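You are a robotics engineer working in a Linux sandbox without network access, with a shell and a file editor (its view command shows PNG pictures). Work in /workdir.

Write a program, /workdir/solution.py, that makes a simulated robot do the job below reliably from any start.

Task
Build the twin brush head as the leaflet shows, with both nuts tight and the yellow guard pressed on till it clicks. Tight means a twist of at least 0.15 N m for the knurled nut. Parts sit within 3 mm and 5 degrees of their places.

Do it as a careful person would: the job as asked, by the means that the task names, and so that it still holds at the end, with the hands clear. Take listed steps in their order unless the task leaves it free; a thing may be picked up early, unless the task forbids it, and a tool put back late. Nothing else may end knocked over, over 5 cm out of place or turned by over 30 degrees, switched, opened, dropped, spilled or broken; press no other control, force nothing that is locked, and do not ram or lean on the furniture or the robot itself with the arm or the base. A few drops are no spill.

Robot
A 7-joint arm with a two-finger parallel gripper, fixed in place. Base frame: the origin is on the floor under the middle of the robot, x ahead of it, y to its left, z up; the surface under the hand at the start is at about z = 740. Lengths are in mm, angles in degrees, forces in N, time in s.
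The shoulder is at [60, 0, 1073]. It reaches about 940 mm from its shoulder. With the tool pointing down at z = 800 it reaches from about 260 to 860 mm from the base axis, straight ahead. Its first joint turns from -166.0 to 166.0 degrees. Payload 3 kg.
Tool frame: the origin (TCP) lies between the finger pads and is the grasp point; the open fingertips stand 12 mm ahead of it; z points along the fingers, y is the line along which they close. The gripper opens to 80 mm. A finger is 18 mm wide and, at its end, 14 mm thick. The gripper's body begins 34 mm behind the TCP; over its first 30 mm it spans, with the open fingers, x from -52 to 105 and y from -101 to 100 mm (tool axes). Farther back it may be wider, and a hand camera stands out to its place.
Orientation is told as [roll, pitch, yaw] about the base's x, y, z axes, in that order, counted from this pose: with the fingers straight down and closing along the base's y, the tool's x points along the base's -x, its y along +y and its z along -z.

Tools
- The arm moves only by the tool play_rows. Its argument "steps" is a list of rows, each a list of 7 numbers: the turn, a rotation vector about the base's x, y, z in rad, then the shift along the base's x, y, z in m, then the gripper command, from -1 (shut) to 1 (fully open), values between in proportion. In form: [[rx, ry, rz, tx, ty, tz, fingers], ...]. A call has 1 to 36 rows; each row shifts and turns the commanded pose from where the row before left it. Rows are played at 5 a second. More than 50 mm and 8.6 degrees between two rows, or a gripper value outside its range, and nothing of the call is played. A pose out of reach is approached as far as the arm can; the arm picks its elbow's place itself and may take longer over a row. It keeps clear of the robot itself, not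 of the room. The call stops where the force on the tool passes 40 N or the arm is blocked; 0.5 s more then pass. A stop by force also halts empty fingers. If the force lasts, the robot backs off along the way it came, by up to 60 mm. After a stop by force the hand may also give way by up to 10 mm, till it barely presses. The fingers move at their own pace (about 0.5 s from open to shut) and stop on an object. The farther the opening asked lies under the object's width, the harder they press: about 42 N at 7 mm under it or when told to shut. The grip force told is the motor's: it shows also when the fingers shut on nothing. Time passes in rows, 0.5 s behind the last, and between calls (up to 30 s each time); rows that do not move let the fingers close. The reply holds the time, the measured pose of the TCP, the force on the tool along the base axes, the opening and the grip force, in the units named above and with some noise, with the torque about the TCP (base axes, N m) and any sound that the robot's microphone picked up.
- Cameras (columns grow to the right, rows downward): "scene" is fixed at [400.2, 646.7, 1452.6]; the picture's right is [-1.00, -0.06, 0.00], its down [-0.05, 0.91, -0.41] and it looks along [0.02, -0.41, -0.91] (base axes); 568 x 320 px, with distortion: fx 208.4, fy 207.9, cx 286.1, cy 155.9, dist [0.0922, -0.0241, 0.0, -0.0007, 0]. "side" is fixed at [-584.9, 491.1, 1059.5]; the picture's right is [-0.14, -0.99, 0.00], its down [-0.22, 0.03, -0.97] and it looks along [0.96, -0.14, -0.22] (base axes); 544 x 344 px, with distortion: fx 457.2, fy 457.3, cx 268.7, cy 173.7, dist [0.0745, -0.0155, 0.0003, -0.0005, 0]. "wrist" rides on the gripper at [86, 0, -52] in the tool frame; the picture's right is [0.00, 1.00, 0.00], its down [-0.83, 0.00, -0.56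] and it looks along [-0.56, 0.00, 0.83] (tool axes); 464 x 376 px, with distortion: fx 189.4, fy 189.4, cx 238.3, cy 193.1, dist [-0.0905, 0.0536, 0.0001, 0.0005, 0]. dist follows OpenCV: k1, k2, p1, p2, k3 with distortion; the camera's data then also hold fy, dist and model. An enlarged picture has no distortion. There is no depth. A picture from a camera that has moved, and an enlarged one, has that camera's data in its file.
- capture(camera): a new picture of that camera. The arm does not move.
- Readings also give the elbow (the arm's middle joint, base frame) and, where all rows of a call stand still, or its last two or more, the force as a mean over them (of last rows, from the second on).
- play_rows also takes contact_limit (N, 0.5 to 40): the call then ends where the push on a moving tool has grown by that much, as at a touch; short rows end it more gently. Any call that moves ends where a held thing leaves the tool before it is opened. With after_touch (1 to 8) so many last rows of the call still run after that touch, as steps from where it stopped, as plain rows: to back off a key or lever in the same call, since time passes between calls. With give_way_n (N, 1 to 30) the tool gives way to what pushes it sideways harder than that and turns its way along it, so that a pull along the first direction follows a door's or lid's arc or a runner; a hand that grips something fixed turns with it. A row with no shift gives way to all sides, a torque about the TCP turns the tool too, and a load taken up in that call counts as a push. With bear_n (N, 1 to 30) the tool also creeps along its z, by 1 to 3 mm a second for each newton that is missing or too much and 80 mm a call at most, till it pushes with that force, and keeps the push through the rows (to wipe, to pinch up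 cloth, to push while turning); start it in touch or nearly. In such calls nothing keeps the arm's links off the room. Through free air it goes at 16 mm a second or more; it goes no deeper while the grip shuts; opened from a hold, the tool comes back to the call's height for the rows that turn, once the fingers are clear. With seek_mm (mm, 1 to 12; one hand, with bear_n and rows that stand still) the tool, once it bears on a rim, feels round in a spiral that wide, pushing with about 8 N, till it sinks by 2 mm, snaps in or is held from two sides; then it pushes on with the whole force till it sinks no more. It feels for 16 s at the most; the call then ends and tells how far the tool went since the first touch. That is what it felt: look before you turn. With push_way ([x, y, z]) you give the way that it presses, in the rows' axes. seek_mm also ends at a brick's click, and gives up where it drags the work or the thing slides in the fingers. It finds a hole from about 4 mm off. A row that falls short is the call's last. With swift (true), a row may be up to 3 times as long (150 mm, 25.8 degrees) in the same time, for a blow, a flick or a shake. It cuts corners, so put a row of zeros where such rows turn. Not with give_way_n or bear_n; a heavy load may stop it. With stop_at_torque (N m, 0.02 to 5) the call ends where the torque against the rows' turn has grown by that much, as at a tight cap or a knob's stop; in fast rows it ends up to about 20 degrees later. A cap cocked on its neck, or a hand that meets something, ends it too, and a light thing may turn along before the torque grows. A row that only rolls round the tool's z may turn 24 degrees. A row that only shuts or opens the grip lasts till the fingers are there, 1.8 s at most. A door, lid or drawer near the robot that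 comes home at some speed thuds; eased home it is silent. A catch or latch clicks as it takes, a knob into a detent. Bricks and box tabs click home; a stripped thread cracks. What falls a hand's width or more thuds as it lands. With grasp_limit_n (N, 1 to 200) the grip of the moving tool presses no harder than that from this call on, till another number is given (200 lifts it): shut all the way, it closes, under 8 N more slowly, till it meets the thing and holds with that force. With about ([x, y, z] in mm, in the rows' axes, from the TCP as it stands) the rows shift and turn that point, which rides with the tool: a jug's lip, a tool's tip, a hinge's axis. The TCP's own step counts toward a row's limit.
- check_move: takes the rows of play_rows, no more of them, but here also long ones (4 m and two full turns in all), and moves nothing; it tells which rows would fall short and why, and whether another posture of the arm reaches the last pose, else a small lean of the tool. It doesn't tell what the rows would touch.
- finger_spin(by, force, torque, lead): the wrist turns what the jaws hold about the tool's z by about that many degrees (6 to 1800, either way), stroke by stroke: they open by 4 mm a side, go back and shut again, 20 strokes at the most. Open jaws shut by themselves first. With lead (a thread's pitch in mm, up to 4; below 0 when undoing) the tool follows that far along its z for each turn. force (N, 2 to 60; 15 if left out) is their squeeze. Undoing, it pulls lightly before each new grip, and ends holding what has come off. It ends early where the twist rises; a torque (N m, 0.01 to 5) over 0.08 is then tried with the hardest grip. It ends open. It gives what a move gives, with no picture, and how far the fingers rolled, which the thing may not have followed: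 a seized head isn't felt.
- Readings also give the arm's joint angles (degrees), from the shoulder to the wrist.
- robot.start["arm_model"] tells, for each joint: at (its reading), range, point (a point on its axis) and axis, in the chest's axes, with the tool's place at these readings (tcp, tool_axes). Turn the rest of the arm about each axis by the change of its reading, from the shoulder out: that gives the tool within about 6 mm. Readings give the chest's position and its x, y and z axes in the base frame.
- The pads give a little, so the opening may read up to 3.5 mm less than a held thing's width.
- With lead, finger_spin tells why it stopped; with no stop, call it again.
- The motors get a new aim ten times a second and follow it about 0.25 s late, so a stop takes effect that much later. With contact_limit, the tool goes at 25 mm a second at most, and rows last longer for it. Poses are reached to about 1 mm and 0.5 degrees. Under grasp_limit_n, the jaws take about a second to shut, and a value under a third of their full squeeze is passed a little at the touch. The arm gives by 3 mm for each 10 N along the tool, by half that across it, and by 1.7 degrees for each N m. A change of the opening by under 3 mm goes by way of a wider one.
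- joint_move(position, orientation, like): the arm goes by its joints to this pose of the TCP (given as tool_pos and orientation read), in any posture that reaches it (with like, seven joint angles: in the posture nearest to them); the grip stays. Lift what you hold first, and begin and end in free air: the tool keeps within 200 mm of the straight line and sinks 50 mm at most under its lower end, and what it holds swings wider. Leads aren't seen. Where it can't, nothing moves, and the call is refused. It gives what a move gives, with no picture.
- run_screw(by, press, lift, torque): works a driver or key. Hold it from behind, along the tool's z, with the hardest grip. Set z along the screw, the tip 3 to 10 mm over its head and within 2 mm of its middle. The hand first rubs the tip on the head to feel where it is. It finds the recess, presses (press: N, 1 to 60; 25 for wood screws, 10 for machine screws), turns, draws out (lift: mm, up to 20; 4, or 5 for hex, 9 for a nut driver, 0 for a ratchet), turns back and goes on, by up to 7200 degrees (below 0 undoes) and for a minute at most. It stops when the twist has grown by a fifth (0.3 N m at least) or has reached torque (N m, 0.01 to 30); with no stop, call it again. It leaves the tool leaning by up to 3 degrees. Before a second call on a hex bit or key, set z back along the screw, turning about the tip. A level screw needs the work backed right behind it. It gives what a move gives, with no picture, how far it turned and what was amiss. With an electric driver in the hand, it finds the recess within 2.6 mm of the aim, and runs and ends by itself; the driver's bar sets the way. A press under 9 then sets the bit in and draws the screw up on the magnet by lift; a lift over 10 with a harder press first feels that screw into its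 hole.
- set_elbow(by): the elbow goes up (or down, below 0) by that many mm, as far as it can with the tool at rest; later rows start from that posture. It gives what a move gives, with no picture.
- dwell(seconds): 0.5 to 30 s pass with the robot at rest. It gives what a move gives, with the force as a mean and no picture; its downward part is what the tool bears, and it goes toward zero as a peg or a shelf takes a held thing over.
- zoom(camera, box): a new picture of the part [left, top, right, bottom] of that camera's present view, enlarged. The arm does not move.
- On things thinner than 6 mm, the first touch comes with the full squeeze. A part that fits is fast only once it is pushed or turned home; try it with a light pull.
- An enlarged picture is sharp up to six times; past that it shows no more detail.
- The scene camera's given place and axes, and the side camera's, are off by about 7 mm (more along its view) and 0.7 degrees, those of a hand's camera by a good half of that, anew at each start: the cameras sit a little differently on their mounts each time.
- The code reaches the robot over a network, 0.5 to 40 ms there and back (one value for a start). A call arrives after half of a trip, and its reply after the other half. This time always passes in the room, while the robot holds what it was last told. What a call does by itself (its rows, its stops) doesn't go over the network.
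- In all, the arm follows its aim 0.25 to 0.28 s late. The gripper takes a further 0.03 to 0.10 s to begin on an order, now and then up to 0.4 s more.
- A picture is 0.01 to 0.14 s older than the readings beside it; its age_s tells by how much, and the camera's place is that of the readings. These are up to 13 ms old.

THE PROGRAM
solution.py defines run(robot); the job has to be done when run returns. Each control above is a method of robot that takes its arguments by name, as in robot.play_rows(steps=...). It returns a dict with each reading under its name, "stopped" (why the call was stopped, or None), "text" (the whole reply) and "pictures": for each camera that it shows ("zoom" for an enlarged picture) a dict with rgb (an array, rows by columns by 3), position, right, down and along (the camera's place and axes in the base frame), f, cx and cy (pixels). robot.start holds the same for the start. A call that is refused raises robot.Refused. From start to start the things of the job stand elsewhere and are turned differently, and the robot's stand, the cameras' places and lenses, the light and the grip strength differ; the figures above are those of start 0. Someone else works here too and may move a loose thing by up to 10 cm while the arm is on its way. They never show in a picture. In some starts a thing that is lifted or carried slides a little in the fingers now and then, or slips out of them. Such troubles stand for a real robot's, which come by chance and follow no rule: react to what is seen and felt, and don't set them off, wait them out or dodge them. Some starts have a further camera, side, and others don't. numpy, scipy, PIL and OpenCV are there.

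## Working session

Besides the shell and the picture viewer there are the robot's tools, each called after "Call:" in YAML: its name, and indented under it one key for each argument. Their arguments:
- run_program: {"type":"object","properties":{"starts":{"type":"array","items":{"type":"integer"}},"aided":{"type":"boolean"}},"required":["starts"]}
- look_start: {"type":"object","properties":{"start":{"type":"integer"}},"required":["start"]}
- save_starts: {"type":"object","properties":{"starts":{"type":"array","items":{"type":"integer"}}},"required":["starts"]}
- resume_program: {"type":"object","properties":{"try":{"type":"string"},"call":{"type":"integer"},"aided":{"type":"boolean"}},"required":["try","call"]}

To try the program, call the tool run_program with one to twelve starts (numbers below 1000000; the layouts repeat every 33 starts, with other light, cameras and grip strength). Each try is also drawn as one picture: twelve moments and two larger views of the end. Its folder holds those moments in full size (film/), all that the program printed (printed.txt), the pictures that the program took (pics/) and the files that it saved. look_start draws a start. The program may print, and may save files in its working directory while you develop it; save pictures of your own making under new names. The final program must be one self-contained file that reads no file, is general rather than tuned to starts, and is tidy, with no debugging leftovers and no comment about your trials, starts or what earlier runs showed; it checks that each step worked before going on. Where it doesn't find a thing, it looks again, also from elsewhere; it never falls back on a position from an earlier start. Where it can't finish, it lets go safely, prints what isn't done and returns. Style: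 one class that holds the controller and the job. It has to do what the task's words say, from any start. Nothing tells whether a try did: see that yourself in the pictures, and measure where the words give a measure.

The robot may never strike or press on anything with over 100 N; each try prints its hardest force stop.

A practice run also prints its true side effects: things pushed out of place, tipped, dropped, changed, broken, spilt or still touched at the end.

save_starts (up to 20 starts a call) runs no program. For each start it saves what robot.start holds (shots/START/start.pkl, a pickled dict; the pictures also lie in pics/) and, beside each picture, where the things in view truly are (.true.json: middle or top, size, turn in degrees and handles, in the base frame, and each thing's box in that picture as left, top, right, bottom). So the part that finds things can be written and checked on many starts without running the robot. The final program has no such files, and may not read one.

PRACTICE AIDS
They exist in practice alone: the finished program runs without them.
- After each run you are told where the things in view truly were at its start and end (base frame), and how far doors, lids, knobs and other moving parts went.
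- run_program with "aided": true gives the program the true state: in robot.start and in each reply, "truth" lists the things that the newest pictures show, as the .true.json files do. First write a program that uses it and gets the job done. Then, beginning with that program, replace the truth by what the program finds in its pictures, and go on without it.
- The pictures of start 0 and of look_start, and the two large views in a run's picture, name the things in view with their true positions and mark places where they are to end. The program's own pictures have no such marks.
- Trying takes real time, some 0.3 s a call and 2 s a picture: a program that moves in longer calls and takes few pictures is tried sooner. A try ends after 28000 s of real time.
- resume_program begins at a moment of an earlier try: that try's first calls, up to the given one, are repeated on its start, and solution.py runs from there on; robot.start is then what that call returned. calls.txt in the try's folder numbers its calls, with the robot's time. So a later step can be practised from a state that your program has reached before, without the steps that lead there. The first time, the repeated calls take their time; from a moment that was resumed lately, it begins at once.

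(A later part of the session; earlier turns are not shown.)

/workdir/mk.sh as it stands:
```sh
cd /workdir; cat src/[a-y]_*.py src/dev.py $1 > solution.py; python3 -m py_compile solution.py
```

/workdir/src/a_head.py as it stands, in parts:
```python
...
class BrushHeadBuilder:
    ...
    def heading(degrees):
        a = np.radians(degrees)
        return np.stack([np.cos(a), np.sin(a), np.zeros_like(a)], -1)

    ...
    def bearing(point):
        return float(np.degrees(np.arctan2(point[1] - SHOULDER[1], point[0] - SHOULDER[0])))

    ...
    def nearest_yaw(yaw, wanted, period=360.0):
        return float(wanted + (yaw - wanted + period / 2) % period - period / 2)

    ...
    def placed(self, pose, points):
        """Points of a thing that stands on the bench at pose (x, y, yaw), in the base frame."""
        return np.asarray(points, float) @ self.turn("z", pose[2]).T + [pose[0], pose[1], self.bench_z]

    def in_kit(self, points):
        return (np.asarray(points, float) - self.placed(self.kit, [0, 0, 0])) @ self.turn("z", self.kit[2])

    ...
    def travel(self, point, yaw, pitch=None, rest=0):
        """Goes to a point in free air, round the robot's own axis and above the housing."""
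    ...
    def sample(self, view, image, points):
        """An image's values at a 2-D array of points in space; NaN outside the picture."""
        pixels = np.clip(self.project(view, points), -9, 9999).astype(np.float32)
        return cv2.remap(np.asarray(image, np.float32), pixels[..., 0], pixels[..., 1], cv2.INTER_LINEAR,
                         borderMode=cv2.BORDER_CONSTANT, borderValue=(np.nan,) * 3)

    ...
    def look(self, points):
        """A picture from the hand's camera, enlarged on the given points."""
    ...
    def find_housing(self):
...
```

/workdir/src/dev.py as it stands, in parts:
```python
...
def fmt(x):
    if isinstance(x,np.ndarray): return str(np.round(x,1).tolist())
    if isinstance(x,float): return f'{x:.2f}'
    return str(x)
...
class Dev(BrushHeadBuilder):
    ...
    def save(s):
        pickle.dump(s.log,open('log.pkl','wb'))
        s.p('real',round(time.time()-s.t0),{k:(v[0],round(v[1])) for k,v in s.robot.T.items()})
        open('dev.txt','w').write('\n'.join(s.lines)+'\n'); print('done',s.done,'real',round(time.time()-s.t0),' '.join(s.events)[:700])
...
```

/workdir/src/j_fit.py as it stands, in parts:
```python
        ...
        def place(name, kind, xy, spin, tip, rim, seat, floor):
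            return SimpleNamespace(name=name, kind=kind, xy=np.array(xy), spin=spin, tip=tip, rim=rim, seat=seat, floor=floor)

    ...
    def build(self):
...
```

Call:
run_program:
  starts: [1,7]

```text
start 1: the program ran to its end; ended at 17 s after 6 calls; force stops 0; side effects: none; picture: runs/026_start1/film.png
truly, at the start (base frame, mm): steel wire wheel middle [285.0, 608.0, 747.0], turned -125.0 degrees; spacer collar middle [433.0, 270.0, 747.0], turned 170.0 degrees; steel wire wheel middle [133.0, 617.0, 747.0], turned -97.0 degrees; spacer collar middle [559.0, 524.0, 747.0], turned -17.0 degrees; brass wire wheel middle [221.0, 459.0, 747.0], turned 122.0 degrees; spacer collar middle [460.0, 152.0, 747.0], turned 120.0 degrees; brass wire wheel middle [278.0, 777.0, 747.0], turned -168.0 degrees; spacer collar middle [525.0, 329.0, 747.0], turned -76.0 degrees; red nylon wheel middle [110.0, 487.0, 747.0], turned 132.0 degrees; spacer collar middle [544.0, 66.0, 747.0], turned -33.0 degrees; red nylon wheel middle [227.0, 676.0, 747.0], turned 72.0 degrees; spacer collar middle [805.0, 437.0, 747.0], turned -112.0 degrees; guide roller middle [562.0, 236.0, 760.0], turned 111.0 degrees; guide roller middle [535.0, 272.0, 760.0], turned 55.0 degrees; knurled nut middle [505.0, 112.0, 750.0], turned -73.0 degrees; knurled nut middle [337.0, 314.0, 750.0], turned 19.0 degrees
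truly, at the end (base frame, mm): steel wire wheel middle [285.0, 608.0, 747.0], turned -125.0 degrees; spacer collar middle [433.0, 270.0, 747.0], turned 170.0 degrees; steel wire wheel middle [133.0, 617.0, 747.0], turned -97.0 degrees; spacer collar middle [559.0, 524.0, 747.0], turned -17.0 degrees; brass wire wheel middle [221.0, 459.0, 747.0], turned 122.0 degrees; spacer collar middle [460.0, 152.0, 747.0], turned 120.0 degrees; brass wire wheel middle [278.0, 777.0, 747.0], turned -168.0 degrees; spacer collar middle [525.0, 329.0, 747.0], turned -76.0 degrees; red nylon wheel middle [110.0, 487.0, 747.0], turned 132.0 degrees; spacer collar middle [544.0, 66.0, 747.0], turned -33.0 degrees; red nylon wheel middle [227.0, 676.0, 747.0], turned 72.0 degrees; spacer collar middle [805.0, 437.0, 747.0], turned -112.0 degrees; guide roller middle [562.0, 236.0, 760.0], turned 111.0 degrees; guide roller middle [535.0, 272.0, 760.0], turned 55.0 degrees; knurled nut middle [505.0, 112.0, 750.0], turned -73.0 degrees; knurled nut middle [337.0, 314.0, 750.0], turned 19.0 degrees
[420.50753187 437.99594438 315.        ] 174.64575075424187

start 7: the program ran to its end; ended at 16 s after 6 calls; force stops 0; side effects: none; picture: runs/026_start7/film.png
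truly, at the start (base frame, mm): steel wire wheel middle [600.0, -9.0, 747.0], turned 51.0 degrees; spacer collar middle [629.0, -413.0, 747.0], turned 82.0 degrees; steel wire wheel middle [582.0, -121.0, 747.0], turned 48.0 degrees; spacer collar middle [320.0, -414.0, 747.0], turned 101.0 degrees; brass wire wheel middle [697.0, -51.0, 747.0], turned -116.0 degrees; spacer collar middle [465.0, -549.0, 747.0], turned 166.0 degrees; brass wire wheel middle [813.0, -204.0, 747.0], turned 133.0 degrees; spacer collar middle [182.0, -433.0, 747.0], turned 55.0 degrees; red nylon wheel middle [478.0, -189.0, 747.0], turned -110.0 degrees; spacer collar middle [499.0, -488.0, 747.0], turned -91.0 degrees; red nylon wheel middle [668.0, -267.0, 747.0], turned 37.0 degrees; spacer collar middle [284.0, -331.0, 747.0], turned -18.0 degrees; guide roller middle [313.0, -510.0, 760.0], turned -69.0 degrees; guide roller middle [343.0, -314.0, 760.0], turned 120.0 degrees; knurled nut middle [233.0, -584.0, 750.0], turned 3.0 degrees; knurled nut middle [385.0, -440.0, 750.0], turned -35.0 degrees
truly, at the end (base frame, mm): steel wire wheel middle [600.0, -9.0, 747.0], turned 51.0 degrees; spacer collar middle [629.0, -413.0, 747.0], turned 82.0 degrees; steel wire wheel middle [582.0, -121.0, 747.0], turned 48.0 degrees; spacer collar middle [320.0, -414.0, 747.0], turned 101.0 degrees; brass wire wheel middle [697.0, -51.0, 747.0], turned -116.0 degrees; spacer collar middle [465.0, -549.0, 747.0], turned 166.0 degrees; brass wire wheel middle [813.0, -204.0, 747.0], turned 133.0 degrees; spacer collar middle [182.0, -433.0, 747.0], turned 55.0 degrees; red nylon wheel middle [478.0, -189.0, 747.0], turned -110.0 degrees; spacer collar middle [499.0, -488.0, 747.0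], turned -91.0 degrees; red nylon wheel middle [668.0, -267.0, 747.0], turned 37.0 degrees; spacer collar middle [284.0, -331.0, 747.0], turned -18.0 degrees; guide roller middle [313.0, -510.0, 760.0], turned -69.0 degrees; guide roller middle [343.0, -314.0, 760.0], turned 120.0 degrees; knurled nut middle [233.0, -584.0, 750.0], turned 3.0 degrees; knurled nut middle [385.0, -440.0, 750.0], turned -35.0 degrees
[ 509.10240964 -344.73427041  225.        ] 172.7650102099278
```

```bash
cd /workdir; ls runs/026_start1 runs/026_start7; python3 -c "
import cv2,glob,numpy as np
fs=sorted(glob.glob('runs/026_start*/leaf*.png'))
print(fs)
cv2.imwrite('tmp/v2.png',np.vstack([cv2.imread(f) for f in fs]))"
```

```text
runs/026_start1:
calls.txt
film
film.png
leaf0.png
leaf1.png
pics
printed.txt
solution.py

runs/026_start7:
calls.txt
film
film.png
leaf0.png
leaf1.png
pics
printed.txt
solution.py
['runs/026_start1/leaf0.png', 'runs/026_start1/leaf1.png', 'runs/026_start7/leaf0.png', 'runs/026_start7/leaf1.png']
```

View /workdir/tmp/v2.png

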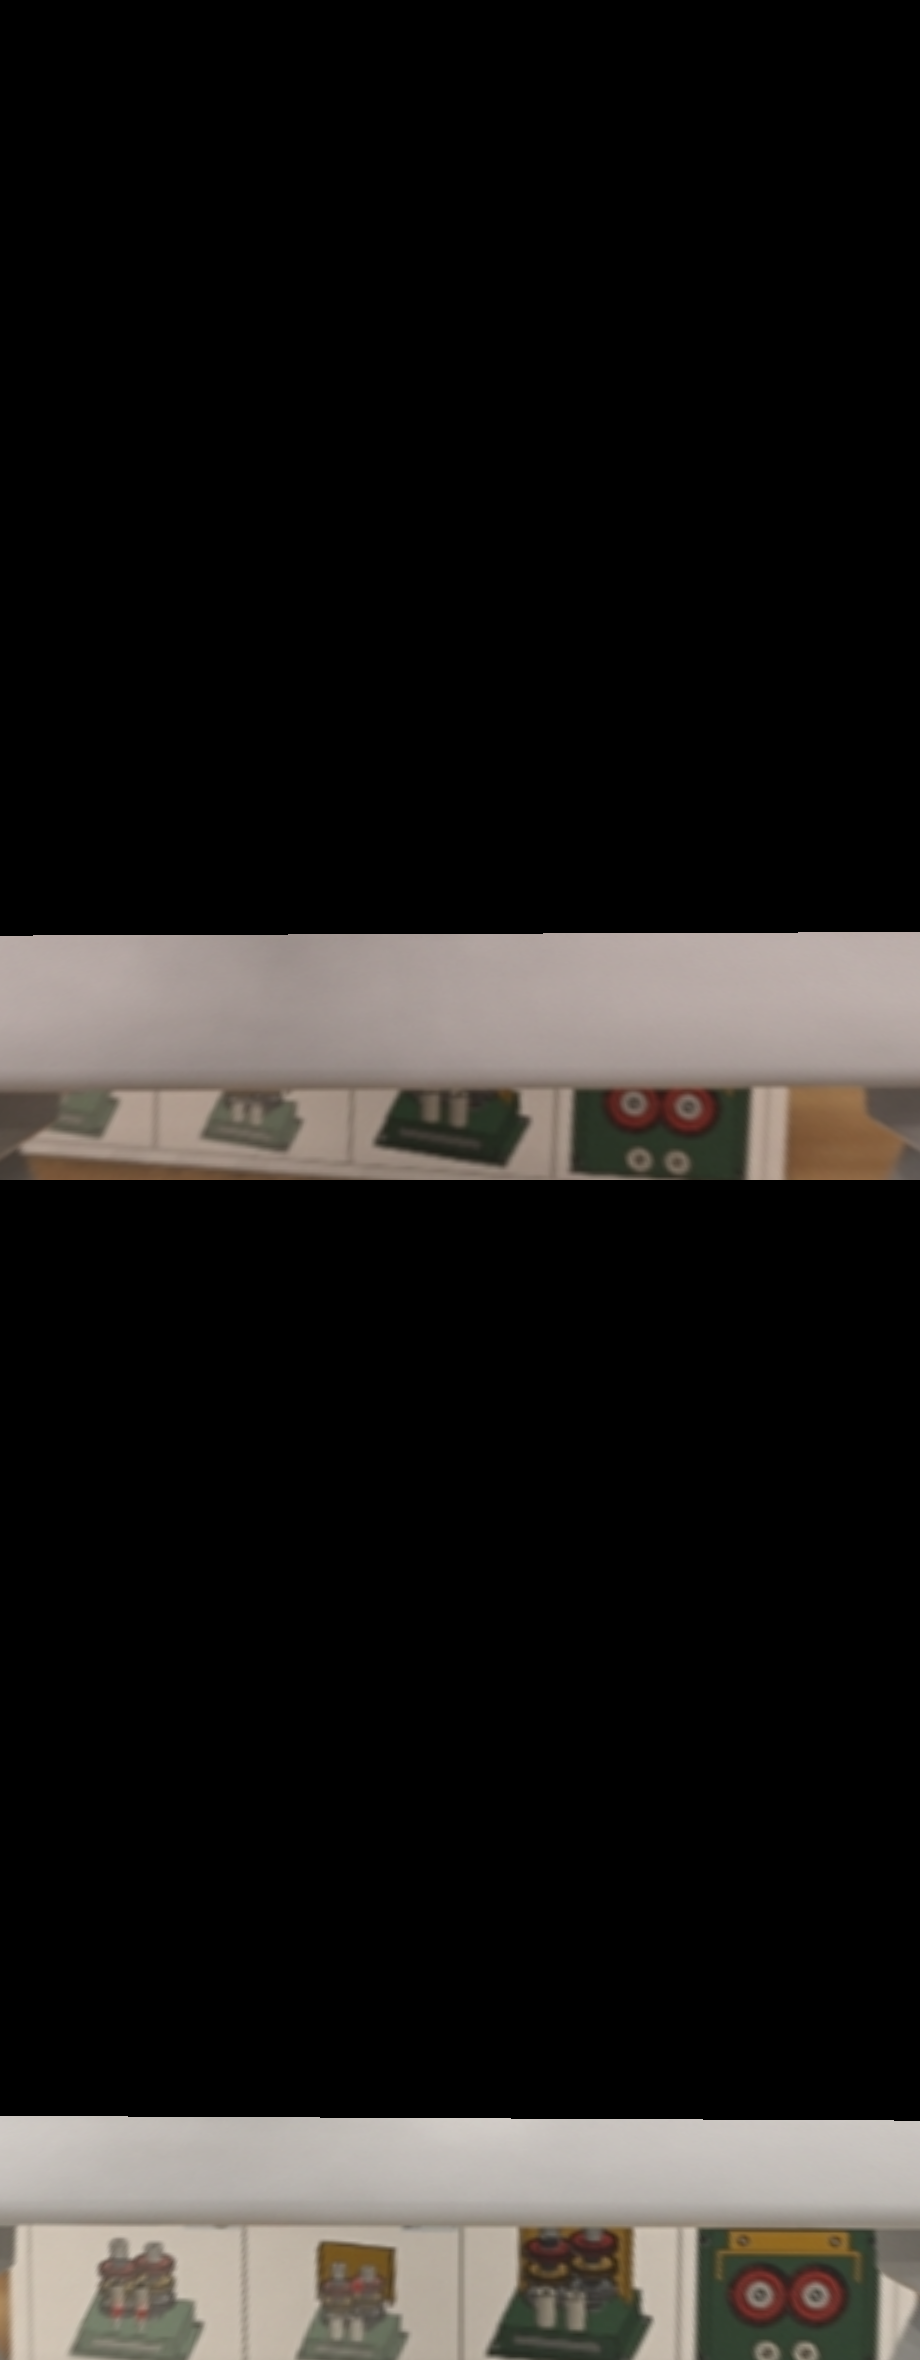

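```bash
cd /workdir
cat > tmp/x10.py <<'EOF'
def run(robot):
    b=Dev(robot)
    b.find_housing()
    p=b.placed(b.kit,[0,140,340])
    yw=b.nearest_yaw(b.kit[2]+90,b.bearing(p)+50)
    b.travel(b.placed(b.kit,[0,0,340]),yw)
    b.travel(p,yw,pitch=-20,rest=3)
    v=b.look(b.placed(b.kit,[[x,210+z/1.6,z] for x in (-240,240) for z in (0,260)]))
    x,z=np.meshgrid(np.linspace(-260,260,936),np.linspace(260,-10,572))
    P=b.placed(b.kit,np.stack([x,210+z/1.6,z],-1))
    cv2.imwrite('leaf.png',np.nan_to_num(b.sample(v,v.rgb,P))[...,::-1].clip(0,255).astype(np.uint8))
EOF
bash mk.sh tmp/x10.py
```

```text
(no output)
```

Call:
run_program:
  starts: [1,7,10,13,16,19]

```text
start 1: the program ran to its end; ended at 6 s after 5 calls; force stops 0; side effects: none; picture: runs/027_start1/film.png
truly, at the start (base frame, mm): steel wire wheel middle [285.0, 608.0, 747.0], turned -125.0 degrees; spacer collar middle [433.0, 270.0, 747.0], turned 170.0 degrees; steel wire wheel middle [133.0, 617.0, 747.0], turned -97.0 degrees; spacer collar middle [559.0, 524.0, 747.0], turned -17.0 degrees; brass wire wheel middle [221.0, 459.0, 747.0], turned 122.0 degrees; spacer collar middle [460.0, 152.0, 747.0], turned 120.0 degrees; brass wire wheel middle [278.0, 777.0, 747.0], turned -168.0 degrees; spacer collar middle [525.0, 329.0, 747.0], turned -76.0 degrees; red nylon wheel middle [110.0, 487.0, 747.0], turned 132.0 degrees; spacer collar middle [544.0, 66.0, 747.0], turned -33.0 degrees; red nylon wheel middle [227.0, 676.0, 747.0], turned 72.0 degrees; spacer collar middle [805.0, 437.0, 747.0], turned -112.0 degrees; guide roller middle [562.0, 236.0, 760.0], turned 111.0 degrees; guide roller middle [535.0, 272.0, 760.0], turned 55.0 degrees; knurled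 nut middle [505.0, 112.0, 750.0], turned -73.0 degrees; knurled nut middle [337.0, 314.0, 750.0], turned 19.0 degrees
truly, at the end (base frame, mm): steel wire wheel middle [285.0, 608.0, 747.0], turned -125.0 degrees; spacer collar middle [433.0, 270.0, 747.0], turned 170.0 degrees; steel wire wheel middle [133.0, 617.0, 747.0], turned -97.0 degrees; spacer collar middle [559.0, 524.0, 747.0], turned -17.0 degrees; brass wire wheel middle [221.0, 459.0, 747.0], turned 122.0 degrees; spacer collar middle [460.0, 152.0, 747.0], turned 120.0 degrees; brass wire wheel middle [278.0, 777.0, 747.0], turned -168.0 degrees; spacer collar middle [525.0, 329.0, 747.0], turned -76.0 degrees; red nylon wheel middle [110.0, 487.0, 747.0], turned 132.0 degrees; spacer collar middle [544.0, 66.0, 747.0], turned -33.0 degrees; red nylon wheel middle [227.0, 676.0, 747.0], turned 72.0 degrees; spacer collar middle [805.0, 437.0, 747.0], turned -112.0 degrees; guide roller middle [562.0, 236.0, 760.0], turned 111.0 degrees; guide roller middle [535.0, 272.0, 760.0], turned 55.0 degrees; knurled nut middle [505.0, 112.0, 750.0], turned -73.0 degrees; knurled nut middle [337.0, 314.0, 750.0], turned 19.0 degrees

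start 7: the program ran to its end; ended at 6 s after 5 calls; force stops 0; side effects: none; picture: runs/027_start7/film.png
truly, at the start (base frame, mm): steel wire wheel middle [600.0, -9.0, 747.0], turned 51.0 degrees; spacer collar middle [629.0, -413.0, 747.0], turned 82.0 degrees; steel wire wheel middle [582.0, -121.0, 747.0], turned 48.0 degrees; spacer collar middle [320.0, -414.0, 747.0], turned 101.0 degrees; brass wire wheel middle [697.0, -51.0, 747.0], turned -116.0 degrees; spacer collar middle [465.0, -549.0, 747.0], turned 166.0 degrees; brass wire wheel middle [813.0, -204.0, 747.0], turned 133.0 degrees; spacer collar middle [182.0, -433.0, 747.0], turned 55.0 degrees; red nylon wheel middle [478.0, -189.0, 747.0], turned -110.0 degrees; spacer collar middle [499.0, -488.0, 747.0], turned -91.0 degrees; red nylon wheel middle [668.0, -267.0, 747.0], turned 37.0 degrees; spacer collar middle [284.0, -331.0, 747.0], turned -18.0 degrees; guide roller middle [313.0, -510.0, 760.0], turned -69.0 degrees; guide roller middle [343.0, -314.0, 760.0], turned 120.0 degrees; knurled nut middle [233.0, -584.0, 750.0], turned 3.0 degrees; knurled nut middle [385.0, -440.0, 750.0], turned -35.0 degrees
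truly, at the end (base frame, mm): steel wire wheel middle [600.0, -9.0, 747.0], turned 51.0 degrees; spacer collar middle [629.0, -413.0, 747.0], turned 82.0 degrees; steel wire wheel middle [582.0, -121.0, 747.0], turned 48.0 degrees; spacer collar middle [320.0, -414.0, 747.0], turned 101.0 degrees; brass wire wheel middle [697.0, -51.0, 747.0], turned -116.0 degrees; spacer collar middle [465.0, -549.0, 747.0], turned 166.0 degrees; brass wire wheel middle [813.0, -204.0, 747.0], turned 133.0 degrees; spacer collar middle [182.0, -433.0, 747.0], turned 55.0 degrees; red nylon wheel middle [478.0, -189.0, 747.0], turned -110.0 degrees; spacer collar middle [499.0, -488.0, 747.0], turned -91.0 degrees; red nylon wheel middle [668.0, -267.0, 747.0], turned 37.0 degrees; spacer collar middle [284.0, -331.0, 747.0], turned -18.0 degrees; guide roller middle [313.0, -510.0, 760.0], turned -69.0 degrees; guide roller middle [343.0, -314.0, 760.0], turned 120.0 degrees; knurled nut middle [233.0, -584.0, 750.0], turned 3.0 degrees; knurled nut middle [385.0, -440.0, 750.0], turned -35.0 degrees

start 10: the program ran to its end; ended at 7 s after 5 calls; force stops 0; side effects: none; picture: runs/027_start10/film.png
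truly, at the start (base frame, mm): steel wire wheel middle [637.0, 109.0, 747.0], turned 156.0 degrees; spacer collar middle [326.0, -516.0, 747.0], turned 110.0 degrees; steel wire wheel middle [524.0, 101.0, 747.0], turned -68.0 degrees; spacer collar middle [402.0, -273.0, 747.0], turned 149.0 degrees; brass wire wheel middle [354.0, 66.0, 747.0], turned 6.0 degrees; spacer collar middle [457.0, -73.0, 747.0], turned -88.0 degrees; brass wire wheel middle [452.0, 201.0, 747.0], turned -76.0 degrees; spacer collar middle [314.0, -13.0, 747.0], turned -5.0 degrees; red nylon wheel middle [467.0, 5.0, 747.0], turned -180.0 degrees; spacer collar middle [648.0, -438.0, 747.0], turned -159.0 degrees; red nylon wheel middle [610.0, -23.0, 747.0], turned -26.0 degrees; spacer collar middle [620.0, -174.0, 747.0], turned -147.0 degrees; guide roller middle [601.0, -251.0, 760.0], turned 62.0 degrees; guide roller middle [585.0, -561.0, 760.0], turned 117.0 degrees; knurled nut middle [326.0, -453.0, 750.0], turned 150.0 degrees; knurled nut middle [480.0, -505.0, 750.0], turned 161.0 degrees
truly, at the end (base frame, mm): steel wire wheel middle [637.0, 109.0, 747.0], turned 156.0 degrees; spacer collar middle [326.0, -516.0, 747.0], turned 110.0 degrees; steel wire wheel middle [524.0, 101.0, 747.0], turned -68.0 degrees; spacer collar middle [402.0, -273.0, 747.0], turned 149.0 degrees; brass wire wheel middle [354.0, 66.0, 747.0], turned 6.0 degrees; spacer collar middle [457.0, -73.0, 747.0], turned -88.0 degrees; brass wire wheel middle [452.0, 201.0, 747.0], turned -76.0 degrees; spacer collar middle [314.0, -13.0, 747.0], turned -5.0 degrees; red nylon wheel middle [467.0, 5.0, 747.0], turned -180.0 degrees; spacer collar middle [648.0, -438.0, 747.0], turned -159.0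 degrees; red nylon wheel middle [610.0, -23.0, 747.0], turned -26.0 degrees; spacer collar middle [620.0, -174.0, 747.0], turned -147.0 degrees; guide roller middle [601.0, -251.0, 760.0], turned 62.0 degrees; guide roller middle [585.0, -561.0, 760.0], turned 117.0 degrees; knurled nut middle [326.0, -453.0, 750.0], turned 150.0 degrees; knurled nut middle [480.0, -505.0, 750.0], turned 161.0 degrees

start 13: the program ran to its end; ended at 6 s after 5 calls; force stops 0; side effects: none; picture: runs/027_start13/film.png
truly, at the start (base frame, mm): steel wire wheel middle [298.0, 528.0, 747.0], turned -124.0 degrees; spacer collar middle [578.0, 355.0, 747.0], turned 69.0 degrees; steel wire wheel middle [192.0, 595.0, 747.0], turned 107.0 degrees; spacer collar middle [407.0, 406.0, 747.0], turned 168.0 degrees; brass wire wheel middle [244.0, 691.0, 747.0], turned 36.0 degrees; spacer collar middle [625.0, 496.0, 747.0], turned -103.0 degrees; brass wire wheel middle [117.0, 784.0, 747.0], turned -65.0 degrees; spacer collar middle [341.0, 689.0, 747.0], turned -60.0 degrees; red nylon wheel middle [97.0, 669.0, 747.0], turned 69.0 degrees; spacer collar middle [216.0, 477.0, 747.0], turned -113.0 degrees; red nylon wheel middle [546.0, 620.0, 747.0], turned -62.0 degrees; spacer collar middle [428.0, 263.0, 747.0], turned 31.0 degrees; guide roller middle [524.0, 203.0, 760.0], turned 77.0 degrees; guide roller middle [499.0, 285.0, 760.0], turned 102.0 degrees; knurled nut middle [547.0, 307.0, 750.0], turned 114.0 degrees; knurled nut middle [597.0, 260.0, 750.0], turned 151.0 degrees
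truly, at the end (base frame, mm): steel wire wheel middle [298.0, 528.0, 747.0], turned -124.0 degrees; spacer collar middle [578.0, 355.0, 747.0], turned 69.0 degrees; steel wire wheel middle [192.0, 595.0, 747.0], turned 107.0 degrees; spacer collar middle [407.0, 406.0, 747.0], turned 168.0 degrees; brass wire wheel middle [244.0, 691.0, 747.0], turned 36.0 degrees; spacer collar middle [625.0, 496.0, 747.0], turned -103.0 degrees; brass wire wheel middle [117.0, 784.0, 747.0], turned -65.0 degrees; spacer collar middle [341.0, 689.0, 747.0], turned -60.0 degrees; red nylon wheel middle [97.0, 669.0, 747.0], turned 69.0 degrees; spacer collar middle [216.0, 477.0, 747.0], turned -113.0 degrees; red nylon wheel middle [546.0, 620.0, 747.0], turned -62.0 degrees; spacer collar middle [428.0, 263.0, 747.0], turned 31.0 degrees; guide roller middle [524.0, 203.0, 760.0], turned 77.0 degrees; guide roller middle [499.0, 285.0, 760.0], turned 102.0 degrees; knurled nut middle [547.0, 307.0, 750.0], turned 114.0 degrees; knurled nut middle [597.0, 260.0, 750.0], turned 151.0 degrees

start 16: the program ran to its end; ended at 6 s after 5 calls; force stops 0; side effects: none; picture: runs/027_start16/film.png
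truly, at the start (base frame, mm): steel wire wheel middle [615.0, -96.0, 747.0], turned 34.0 degrees; spacer collar middle [399.0, -416.0, 747.0], turned 175.0 degrees; steel wire wheel middle [437.0, -270.0, 747.0], turned 178.0 degrees; spacer collar middle [508.0, -617.0, 747.0], turned -4.0 degrees; brass wire wheel middle [825.0, -54.0, 747.0], turned 43.0 degrees; spacer collar middle [342.0, -406.0, 747.0], turned 130.0 degrees; brass wire wheel middle [837.0, -197.0, 747.0], turned -65.0 degrees; spacer collar middle [753.0, -369.0, 747.0], turned -102.0 degrees; red nylon wheel middle [744.0, -143.0, 747.0], turned 57.0 degrees; spacer collar middle [528.0, -81.0, 747.0], turned -108.0 degrees; red nylon wheel middle [524.0, -221.0, 747.0], turned -157.0 degrees; spacer collar middle [442.0, -463.0, 747.0], turned -116.0 degrees; guide roller middle [415.0, -604.0, 760.0], turned -66.0 degrees; guide roller middle [295.0, -493.0, 760.0], turned -155.0 degrees; knurled nut middle [317.0, -338.0, 750.0], turned 80.0 degrees; knurled nut middle [510.0, -395.0, 750.0], turned 41.0 degrees
truly, at the end (base frame, mm): steel wire wheel middle [615.0, -96.0, 747.0], turned 34.0 degrees; spacer collar middle [399.0, -416.0, 747.0], turned 175.0 degrees; steel wire wheel middle [437.0, -270.0, 747.0], turned 178.0 degrees; spacer collar middle [508.0, -617.0, 747.0], turned -4.0 degrees; brass wire wheel middle [825.0, -54.0, 747.0], turned 43.0 degrees; spacer collar middle [342.0, -406.0, 747.0], turned 130.0 degrees; brass wire wheel middle [837.0, -197.0, 747.0], turned -65.0 degrees; spacer collar middle [753.0, -369.0, 747.0], turned -102.0 degrees; red nylon wheel middle [744.0, -143.0, 747.0], turned 57.0 degrees; spacer collar middle [528.0, -81.0, 747.0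], turned -108.0 degrees; red nylon wheel middle [524.0, -221.0, 747.0], turned -157.0 degrees; spacer collar middle [442.0, -463.0, 747.0], turned -116.0 degrees; guide roller middle [415.0, -604.0, 760.0], turned -66.0 degrees; guide roller middle [295.0, -493.0, 760.0], turned -155.0 degrees; knurled nut middle [317.0, -338.0, 750.0], turned 80.0 degrees; knurled nut middle [510.0, -395.0, 750.0], turned 41.0 degrees

start 19: the program ran to its end; ended at 6 s after 5 calls; force stops 0; side effects: none; picture: runs/027_start19/film.png
truly, at the start (base frame, mm): steel wire wheel middle [661.0, 513.0, 747.0], turned -16.0 degrees; spacer collar middle [586.0, 11.0, 747.0], turned 132.0 degrees; steel wire wheel middle [726.0, 305.0, 747.0], turned -34.0 degrees; spacer collar middle [540.0, -90.0, 747.0], turned 19.0 degrees; brass wire wheel middle [427.0, 484.0, 747.0], turned 0.0 degrees; spacer collar middle [699.0, 153.0, 747.0], turned -48.0 degrees; brass wire wheel middle [671.0, 424.0, 747.0], turned 178.0 degrees; spacer collar middle [489.0, 164.0, 747.0], turned 57.0 degrees; red nylon wheel middle [570.0, 438.0, 747.0], turned 76.0 degrees; spacer collar middle [637.0, 342.0, 747.0], turned -78.0 degrees; red nylon wheel middle [432.0, 266.0, 747.0], turned 135.0 degrees; spacer collar middle [440.0, 27.0, 747.0], turned -82.0 degrees; guide roller middle [613.0, 70.0, 760.0], turned 134.0 degrees; guide roller middle [639.0, -166.0, 760.0], turned -66.0 degrees; knurled nut middle [718.0, 42.0, 750.0], turned -120.0 degrees; knurled nut middle [694.0, -22.0, 750.0], turned -78.0 degrees
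truly, at the end (base frame, mm): steel wire wheel middle [661.0, 513.0, 747.0], turned -16.0 degrees; spacer collar middle [586.0, 11.0, 747.0], turned 132.0 degrees; steel wire wheel middle [726.0, 305.0, 747.0], turned -34.0 degrees; spacer collar middle [540.0, -90.0, 747.0], turned 19.0 degrees; brass wire wheel middle [427.0, 484.0, 747.0], turned 0.0 degrees; spacer collar middle [699.0, 153.0, 747.0], turned -48.0 degrees; brass wire wheel middle [671.0, 424.0, 747.0], turned 178.0 degrees; spacer collar middle [489.0, 164.0, 747.0], turned 57.0 degrees; red nylon wheel middle [570.0, 438.0, 747.0], turned 76.0 degrees; spacer collar middle [637.0, 342.0, 747.0], turned -78.0 degrees; red nylon wheel middle [432.0, 266.0, 747.0], turned 135.0 degrees; spacer collar middle [440.0, 27.0, 747.0], turned -82.0 degrees; guide roller middle [613.0, 70.0, 760.0], turned 134.0 degrees; guide roller middle [639.0, -166.0, 760.0], turned -66.0 degrees; knurled nut middle [718.0, 42.0, 750.0], turned -120.0 degrees; knurled nut middle [694.0, -22.0, 750.0], turned -78.0 degrees
```

```bash
cd /workdir; python3 -c "
import cv2,glob,numpy as np
fs=sorted(glob.glob('runs/027_start*/leaf.png'))
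print(fs)
I=[cv2.imread(f) for f in fs]
cv2.imwrite('tmp/v2.png',np.vstack([np.hstack(I[k:k+2]) for k in range(0,len(I),2)]))"
```

```text
['runs/027_start1/leaf.png', 'runs/027_start10/leaf.png', 'runs/027_start13/leaf.png', 'runs/027_start16/leaf.png', 'runs/027_start19/leaf.png', 'runs/027_start7/leaf.png']
```

View /workdir/tmp/v2.png

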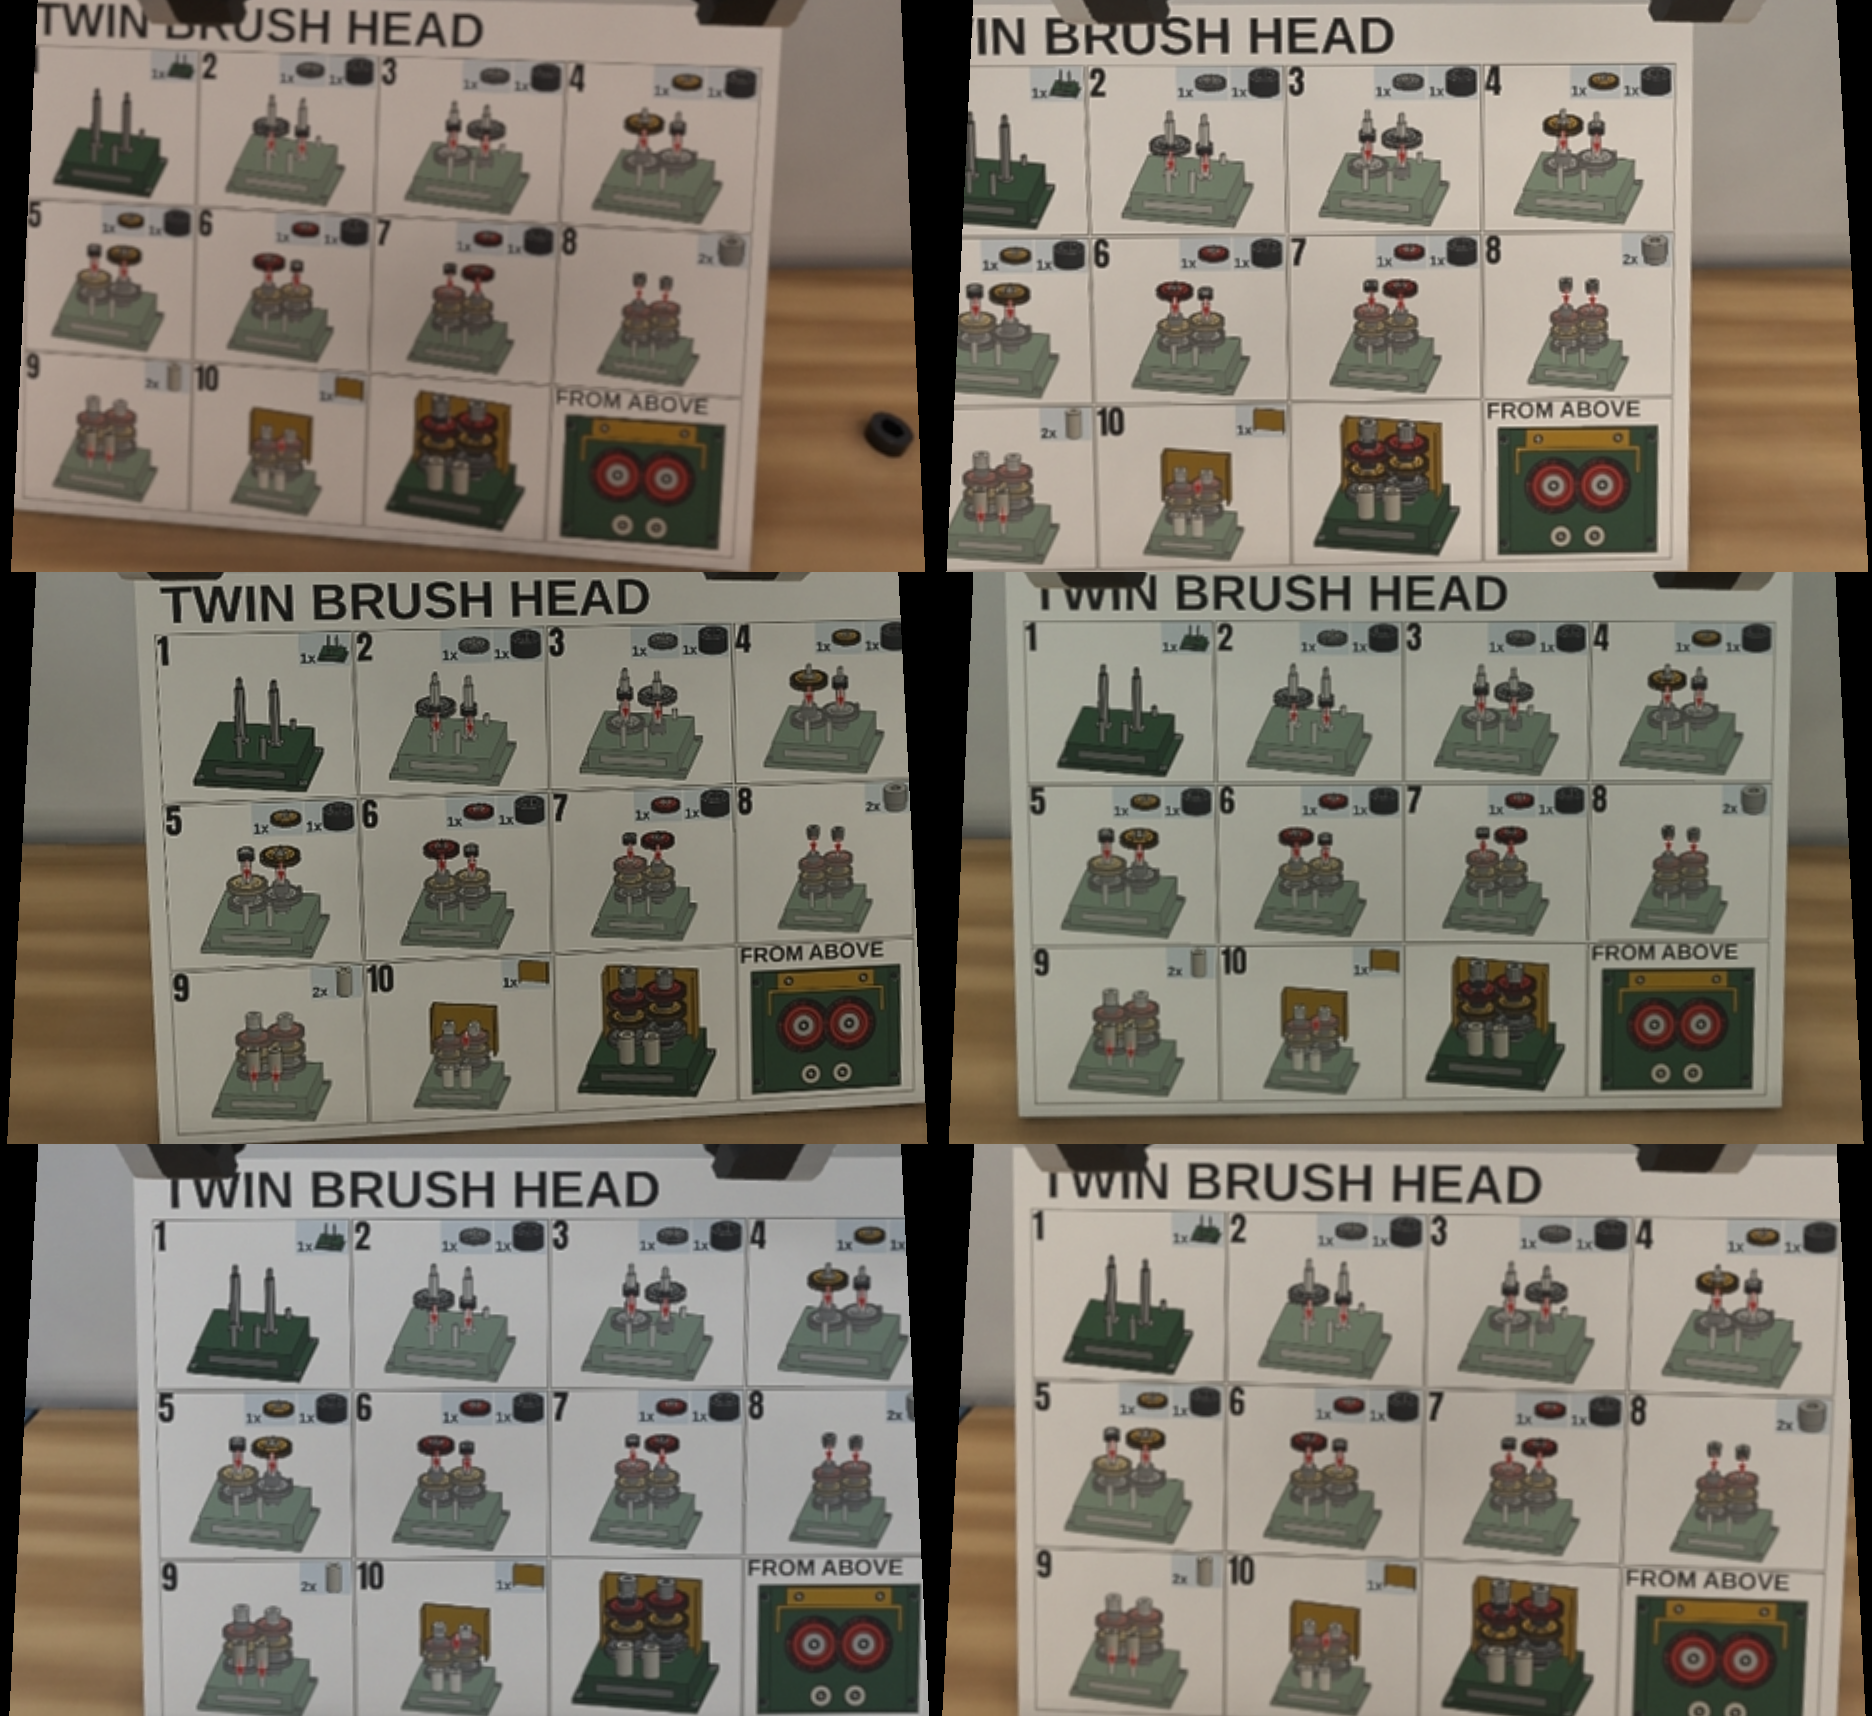

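```bash
cd /workdir
cat > tmp/x11.py <<'EOF'
class Watch(Dev):
    def truth(s,tag):
        r=s.robot.capture(camera='wrist')
        out=[]
        for t in r.get('truth',[]) if isinstance(r.get('truth'),list) else r.get('truth',{}).get('things',[]):
            c=t.get('centre')
            if c is None: continue
            k=s.in_kit(c)
            if np.abs(k[:2]).max()<70: out.append(f"{t['name'][:12]} {fmt(k)} yaw {t.get('yaw')} tilt {t.get('tilt')}")
        s.p('TRUTH',tag,' | '.join(out))
    def fit(s,place):
        super().fit(place)
        if place.kind in('nut','roller','guard'): s.truth(place.name)
def run(robot):
    b=Watch(robot)
    try:
        b.build()
        p=b.placed(b.kit,[0,0,230])
        for turn in (-80,10,100,185):
            yaw=b.bearing(p)+turn
            b.travel(p-100*b.heading(yaw),yaw,rest=2); b.truth(f'end{turn}')
    finally: b.save()
EOF
bash mk.sh tmp/x11.py
```

```text
(no output)
```

Call:
run_program:
  starts: [2,9]
  aided: true

```text
start 2: the program ran to its end; ended at 968 s after 442 calls; force stops 0; side effects: none; picture: runs/028_start2/film.png
truly, at the start (base frame, mm): steel wire wheel middle [74.0, 516.0, 747.0], turned -40.0 degrees; spacer collar middle [641.0, 416.0, 747.0], turned 10.0 degrees; steel wire wheel middle [447.0, 594.0, 747.0], turned -72.0 degrees; spacer collar middle [208.0, 418.0, 747.0], turned -87.0 degrees; brass wire wheel middle [182.0, 495.0, 747.0], turned -163.0 degrees; spacer collar middle [580.0, 220.0, 747.0], turned 139.0 degrees; brass wire wheel middle [233.0, 737.0, 747.0], turned 11.0 degrees; spacer collar middle [533.0, 113.0, 747.0], turned 22.0 degrees; red nylon wheel middle [102.0, 743.0, 747.0], turned 124.0 degrees; spacer collar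 middle [345.0, 274.0, 747.0], turned -20.0 degrees; red nylon wheel middle [190.0, 635.0, 747.0], turned -160.0 degrees; spacer collar middle [299.0, 353.0, 747.0], turned 106.0 degrees; guide roller middle [575.0, 479.0, 760.0], turned -126.0 degrees; guide roller middle [359.0, 190.0, 760.0], turned -92.0 degrees; knurled nut middle [697.0, 393.0, 750.0], turned -179.0 degrees; knurled nut middle [501.0, 161.0, 750.0], turned 27.0 degrees
truly, at the end (base frame, mm): steel wire wheel middle [364.0, 492.0, 804.0], turned -45.0 degrees; spacer collar middle [329.0, 527.0, 832.0], turned -45.0 degrees; steel wire wheel middle [329.0, 527.0, 790.0], turned -105.0 degrees; spacer collar middle [329.0, 527.0, 804.0], turned -45.0 degrees; brass wire wheel middle [329.0, 526.0, 818.0], turned -165.0 degrees; spacer collar middle [364.0, 492.0, 846.0], turned -105.0 degrees; brass wire wheel middle [364.0, 492.0, 832.0], turned 15.0 degrees; spacer collar middle [329.0, 526.0, 860.0], turned 75.0 degrees; red nylon wheel middle [364.0, 491.0, 860.0], turned 135.0 degrees; spacer collar middle [364.0, 492.0, 818.0], turned 75.0 degrees; red nylon wheel middle [330.0, 526.0, 846.0], turned -165.0 degrees; spacer collar middle [364.0, 492.0, 790.0], turned -165.0 degrees; guide roller middle [298.0, 485.0, 800.0], turned -94.0 degrees; guide roller middle [322.0, 460.0, 800.0], turned -120.0 degrees; knurled nut middle [329.0, 526.0, 878.0], turned -121.0 degrees; knurled nut middle [364.0, 492.0, 878.0], turned 97.0 degrees
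done 17 real 1253 heard:snap@946

start 9: the program ran to its end; ended at 988 s after 440 calls; force stops 0; side effects: none; picture: runs/028_start9/film.png
truly, at the start (base frame, mm): steel wire wheel middle [211.0, 409.0, 747.0], turned -145.0 degrees; spacer collar middle [323.0, 447.0, 747.0], turned -13.0 degrees; steel wire wheel middle [68.0, 439.0, 747.0], turned 115.0 degrees; spacer collar middle [365.0, 137.0, 747.0], turned -147.0 degrees; brass wire wheel middle [143.0, 548.0, 747.0], turned 39.0 degrees; spacer collar middle [609.0, 313.0, 747.0], turned 31.0 degrees; brass wire wheel middle [354.0, 633.0, 747.0], turned 33.0 degrees; spacer collar middle [637.0, 69.0, 747.0], turned -106.0 degrees; red nylon wheel middle [259.0, 589.0, 747.0], turned 48.0 degrees; spacer collar middle [351.0, 279.0, 747.0], turned 95.0 degrees; red nylon wheel middle [255.0, 300.0, 747.0], turned 56.0 degrees; spacer collar middle [506.0, 222.0, 747.0], turned 1.0 degrees; guide roller middle [789.0, 280.0, 760.0], turned 35.0 degrees; guide roller middle [492.0, 47.0, 760.0], turned -158.0 degrees; knurled nut middle [766.0, 230.0, 750.0], turned 151.0 degrees; knurled nut middle [370.0, 200.0, 750.0], turned 136.0 degrees
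truly, at the end (base frame, mm): steel wire wheel middle [400.0, 385.0, 790.0], turned -105.0 degrees; spacer collar middle [400.0, 385.0, 804.0], turned 134.0 degrees; steel wire wheel middle [435.0, 350.0, 804.0], turned 129.0 degrees; spacer collar middle [435.0, 350.0, 846.0], turned -105.0 degrees; brass wire wheel middle [435.0, 351.0, 832.0], turned 75.0 degrees; spacer collar middle [400.0, 385.0, 832.0], turned -165.0 degrees; brass wire wheel middle [400.0, 385.0, 818.0], turned 75.0 degrees; spacer collar middle [400.0, 385.0, 860.0], turned -105.0 degrees; red nylon wheel middle [435.0, 350.0, 860.0], turned 75.0 degrees; spacer collar middle [435.0, 350.0, 790.0], turned 135.0 degrees; red nylon wheel middle [400.0, 385.0, 846.0], turned 135.0 degrees; spacer collar middle [435.0, 350.0, 818.0], turned 135.0 degrees; guide roller middle [393.0, 319.0, 800.0], turned 30.0 degrees; guide roller middle [368.0, 343.0, 800.0], turned -164.0 degrees; knurled nut middle [435.0, 350.0, 878.0], turned -127.0 degrees; knurled nut middle [400.0, 385.0, 878.0], turned -167.0 degrees
done 17 real 1256 heard:snap@964
```

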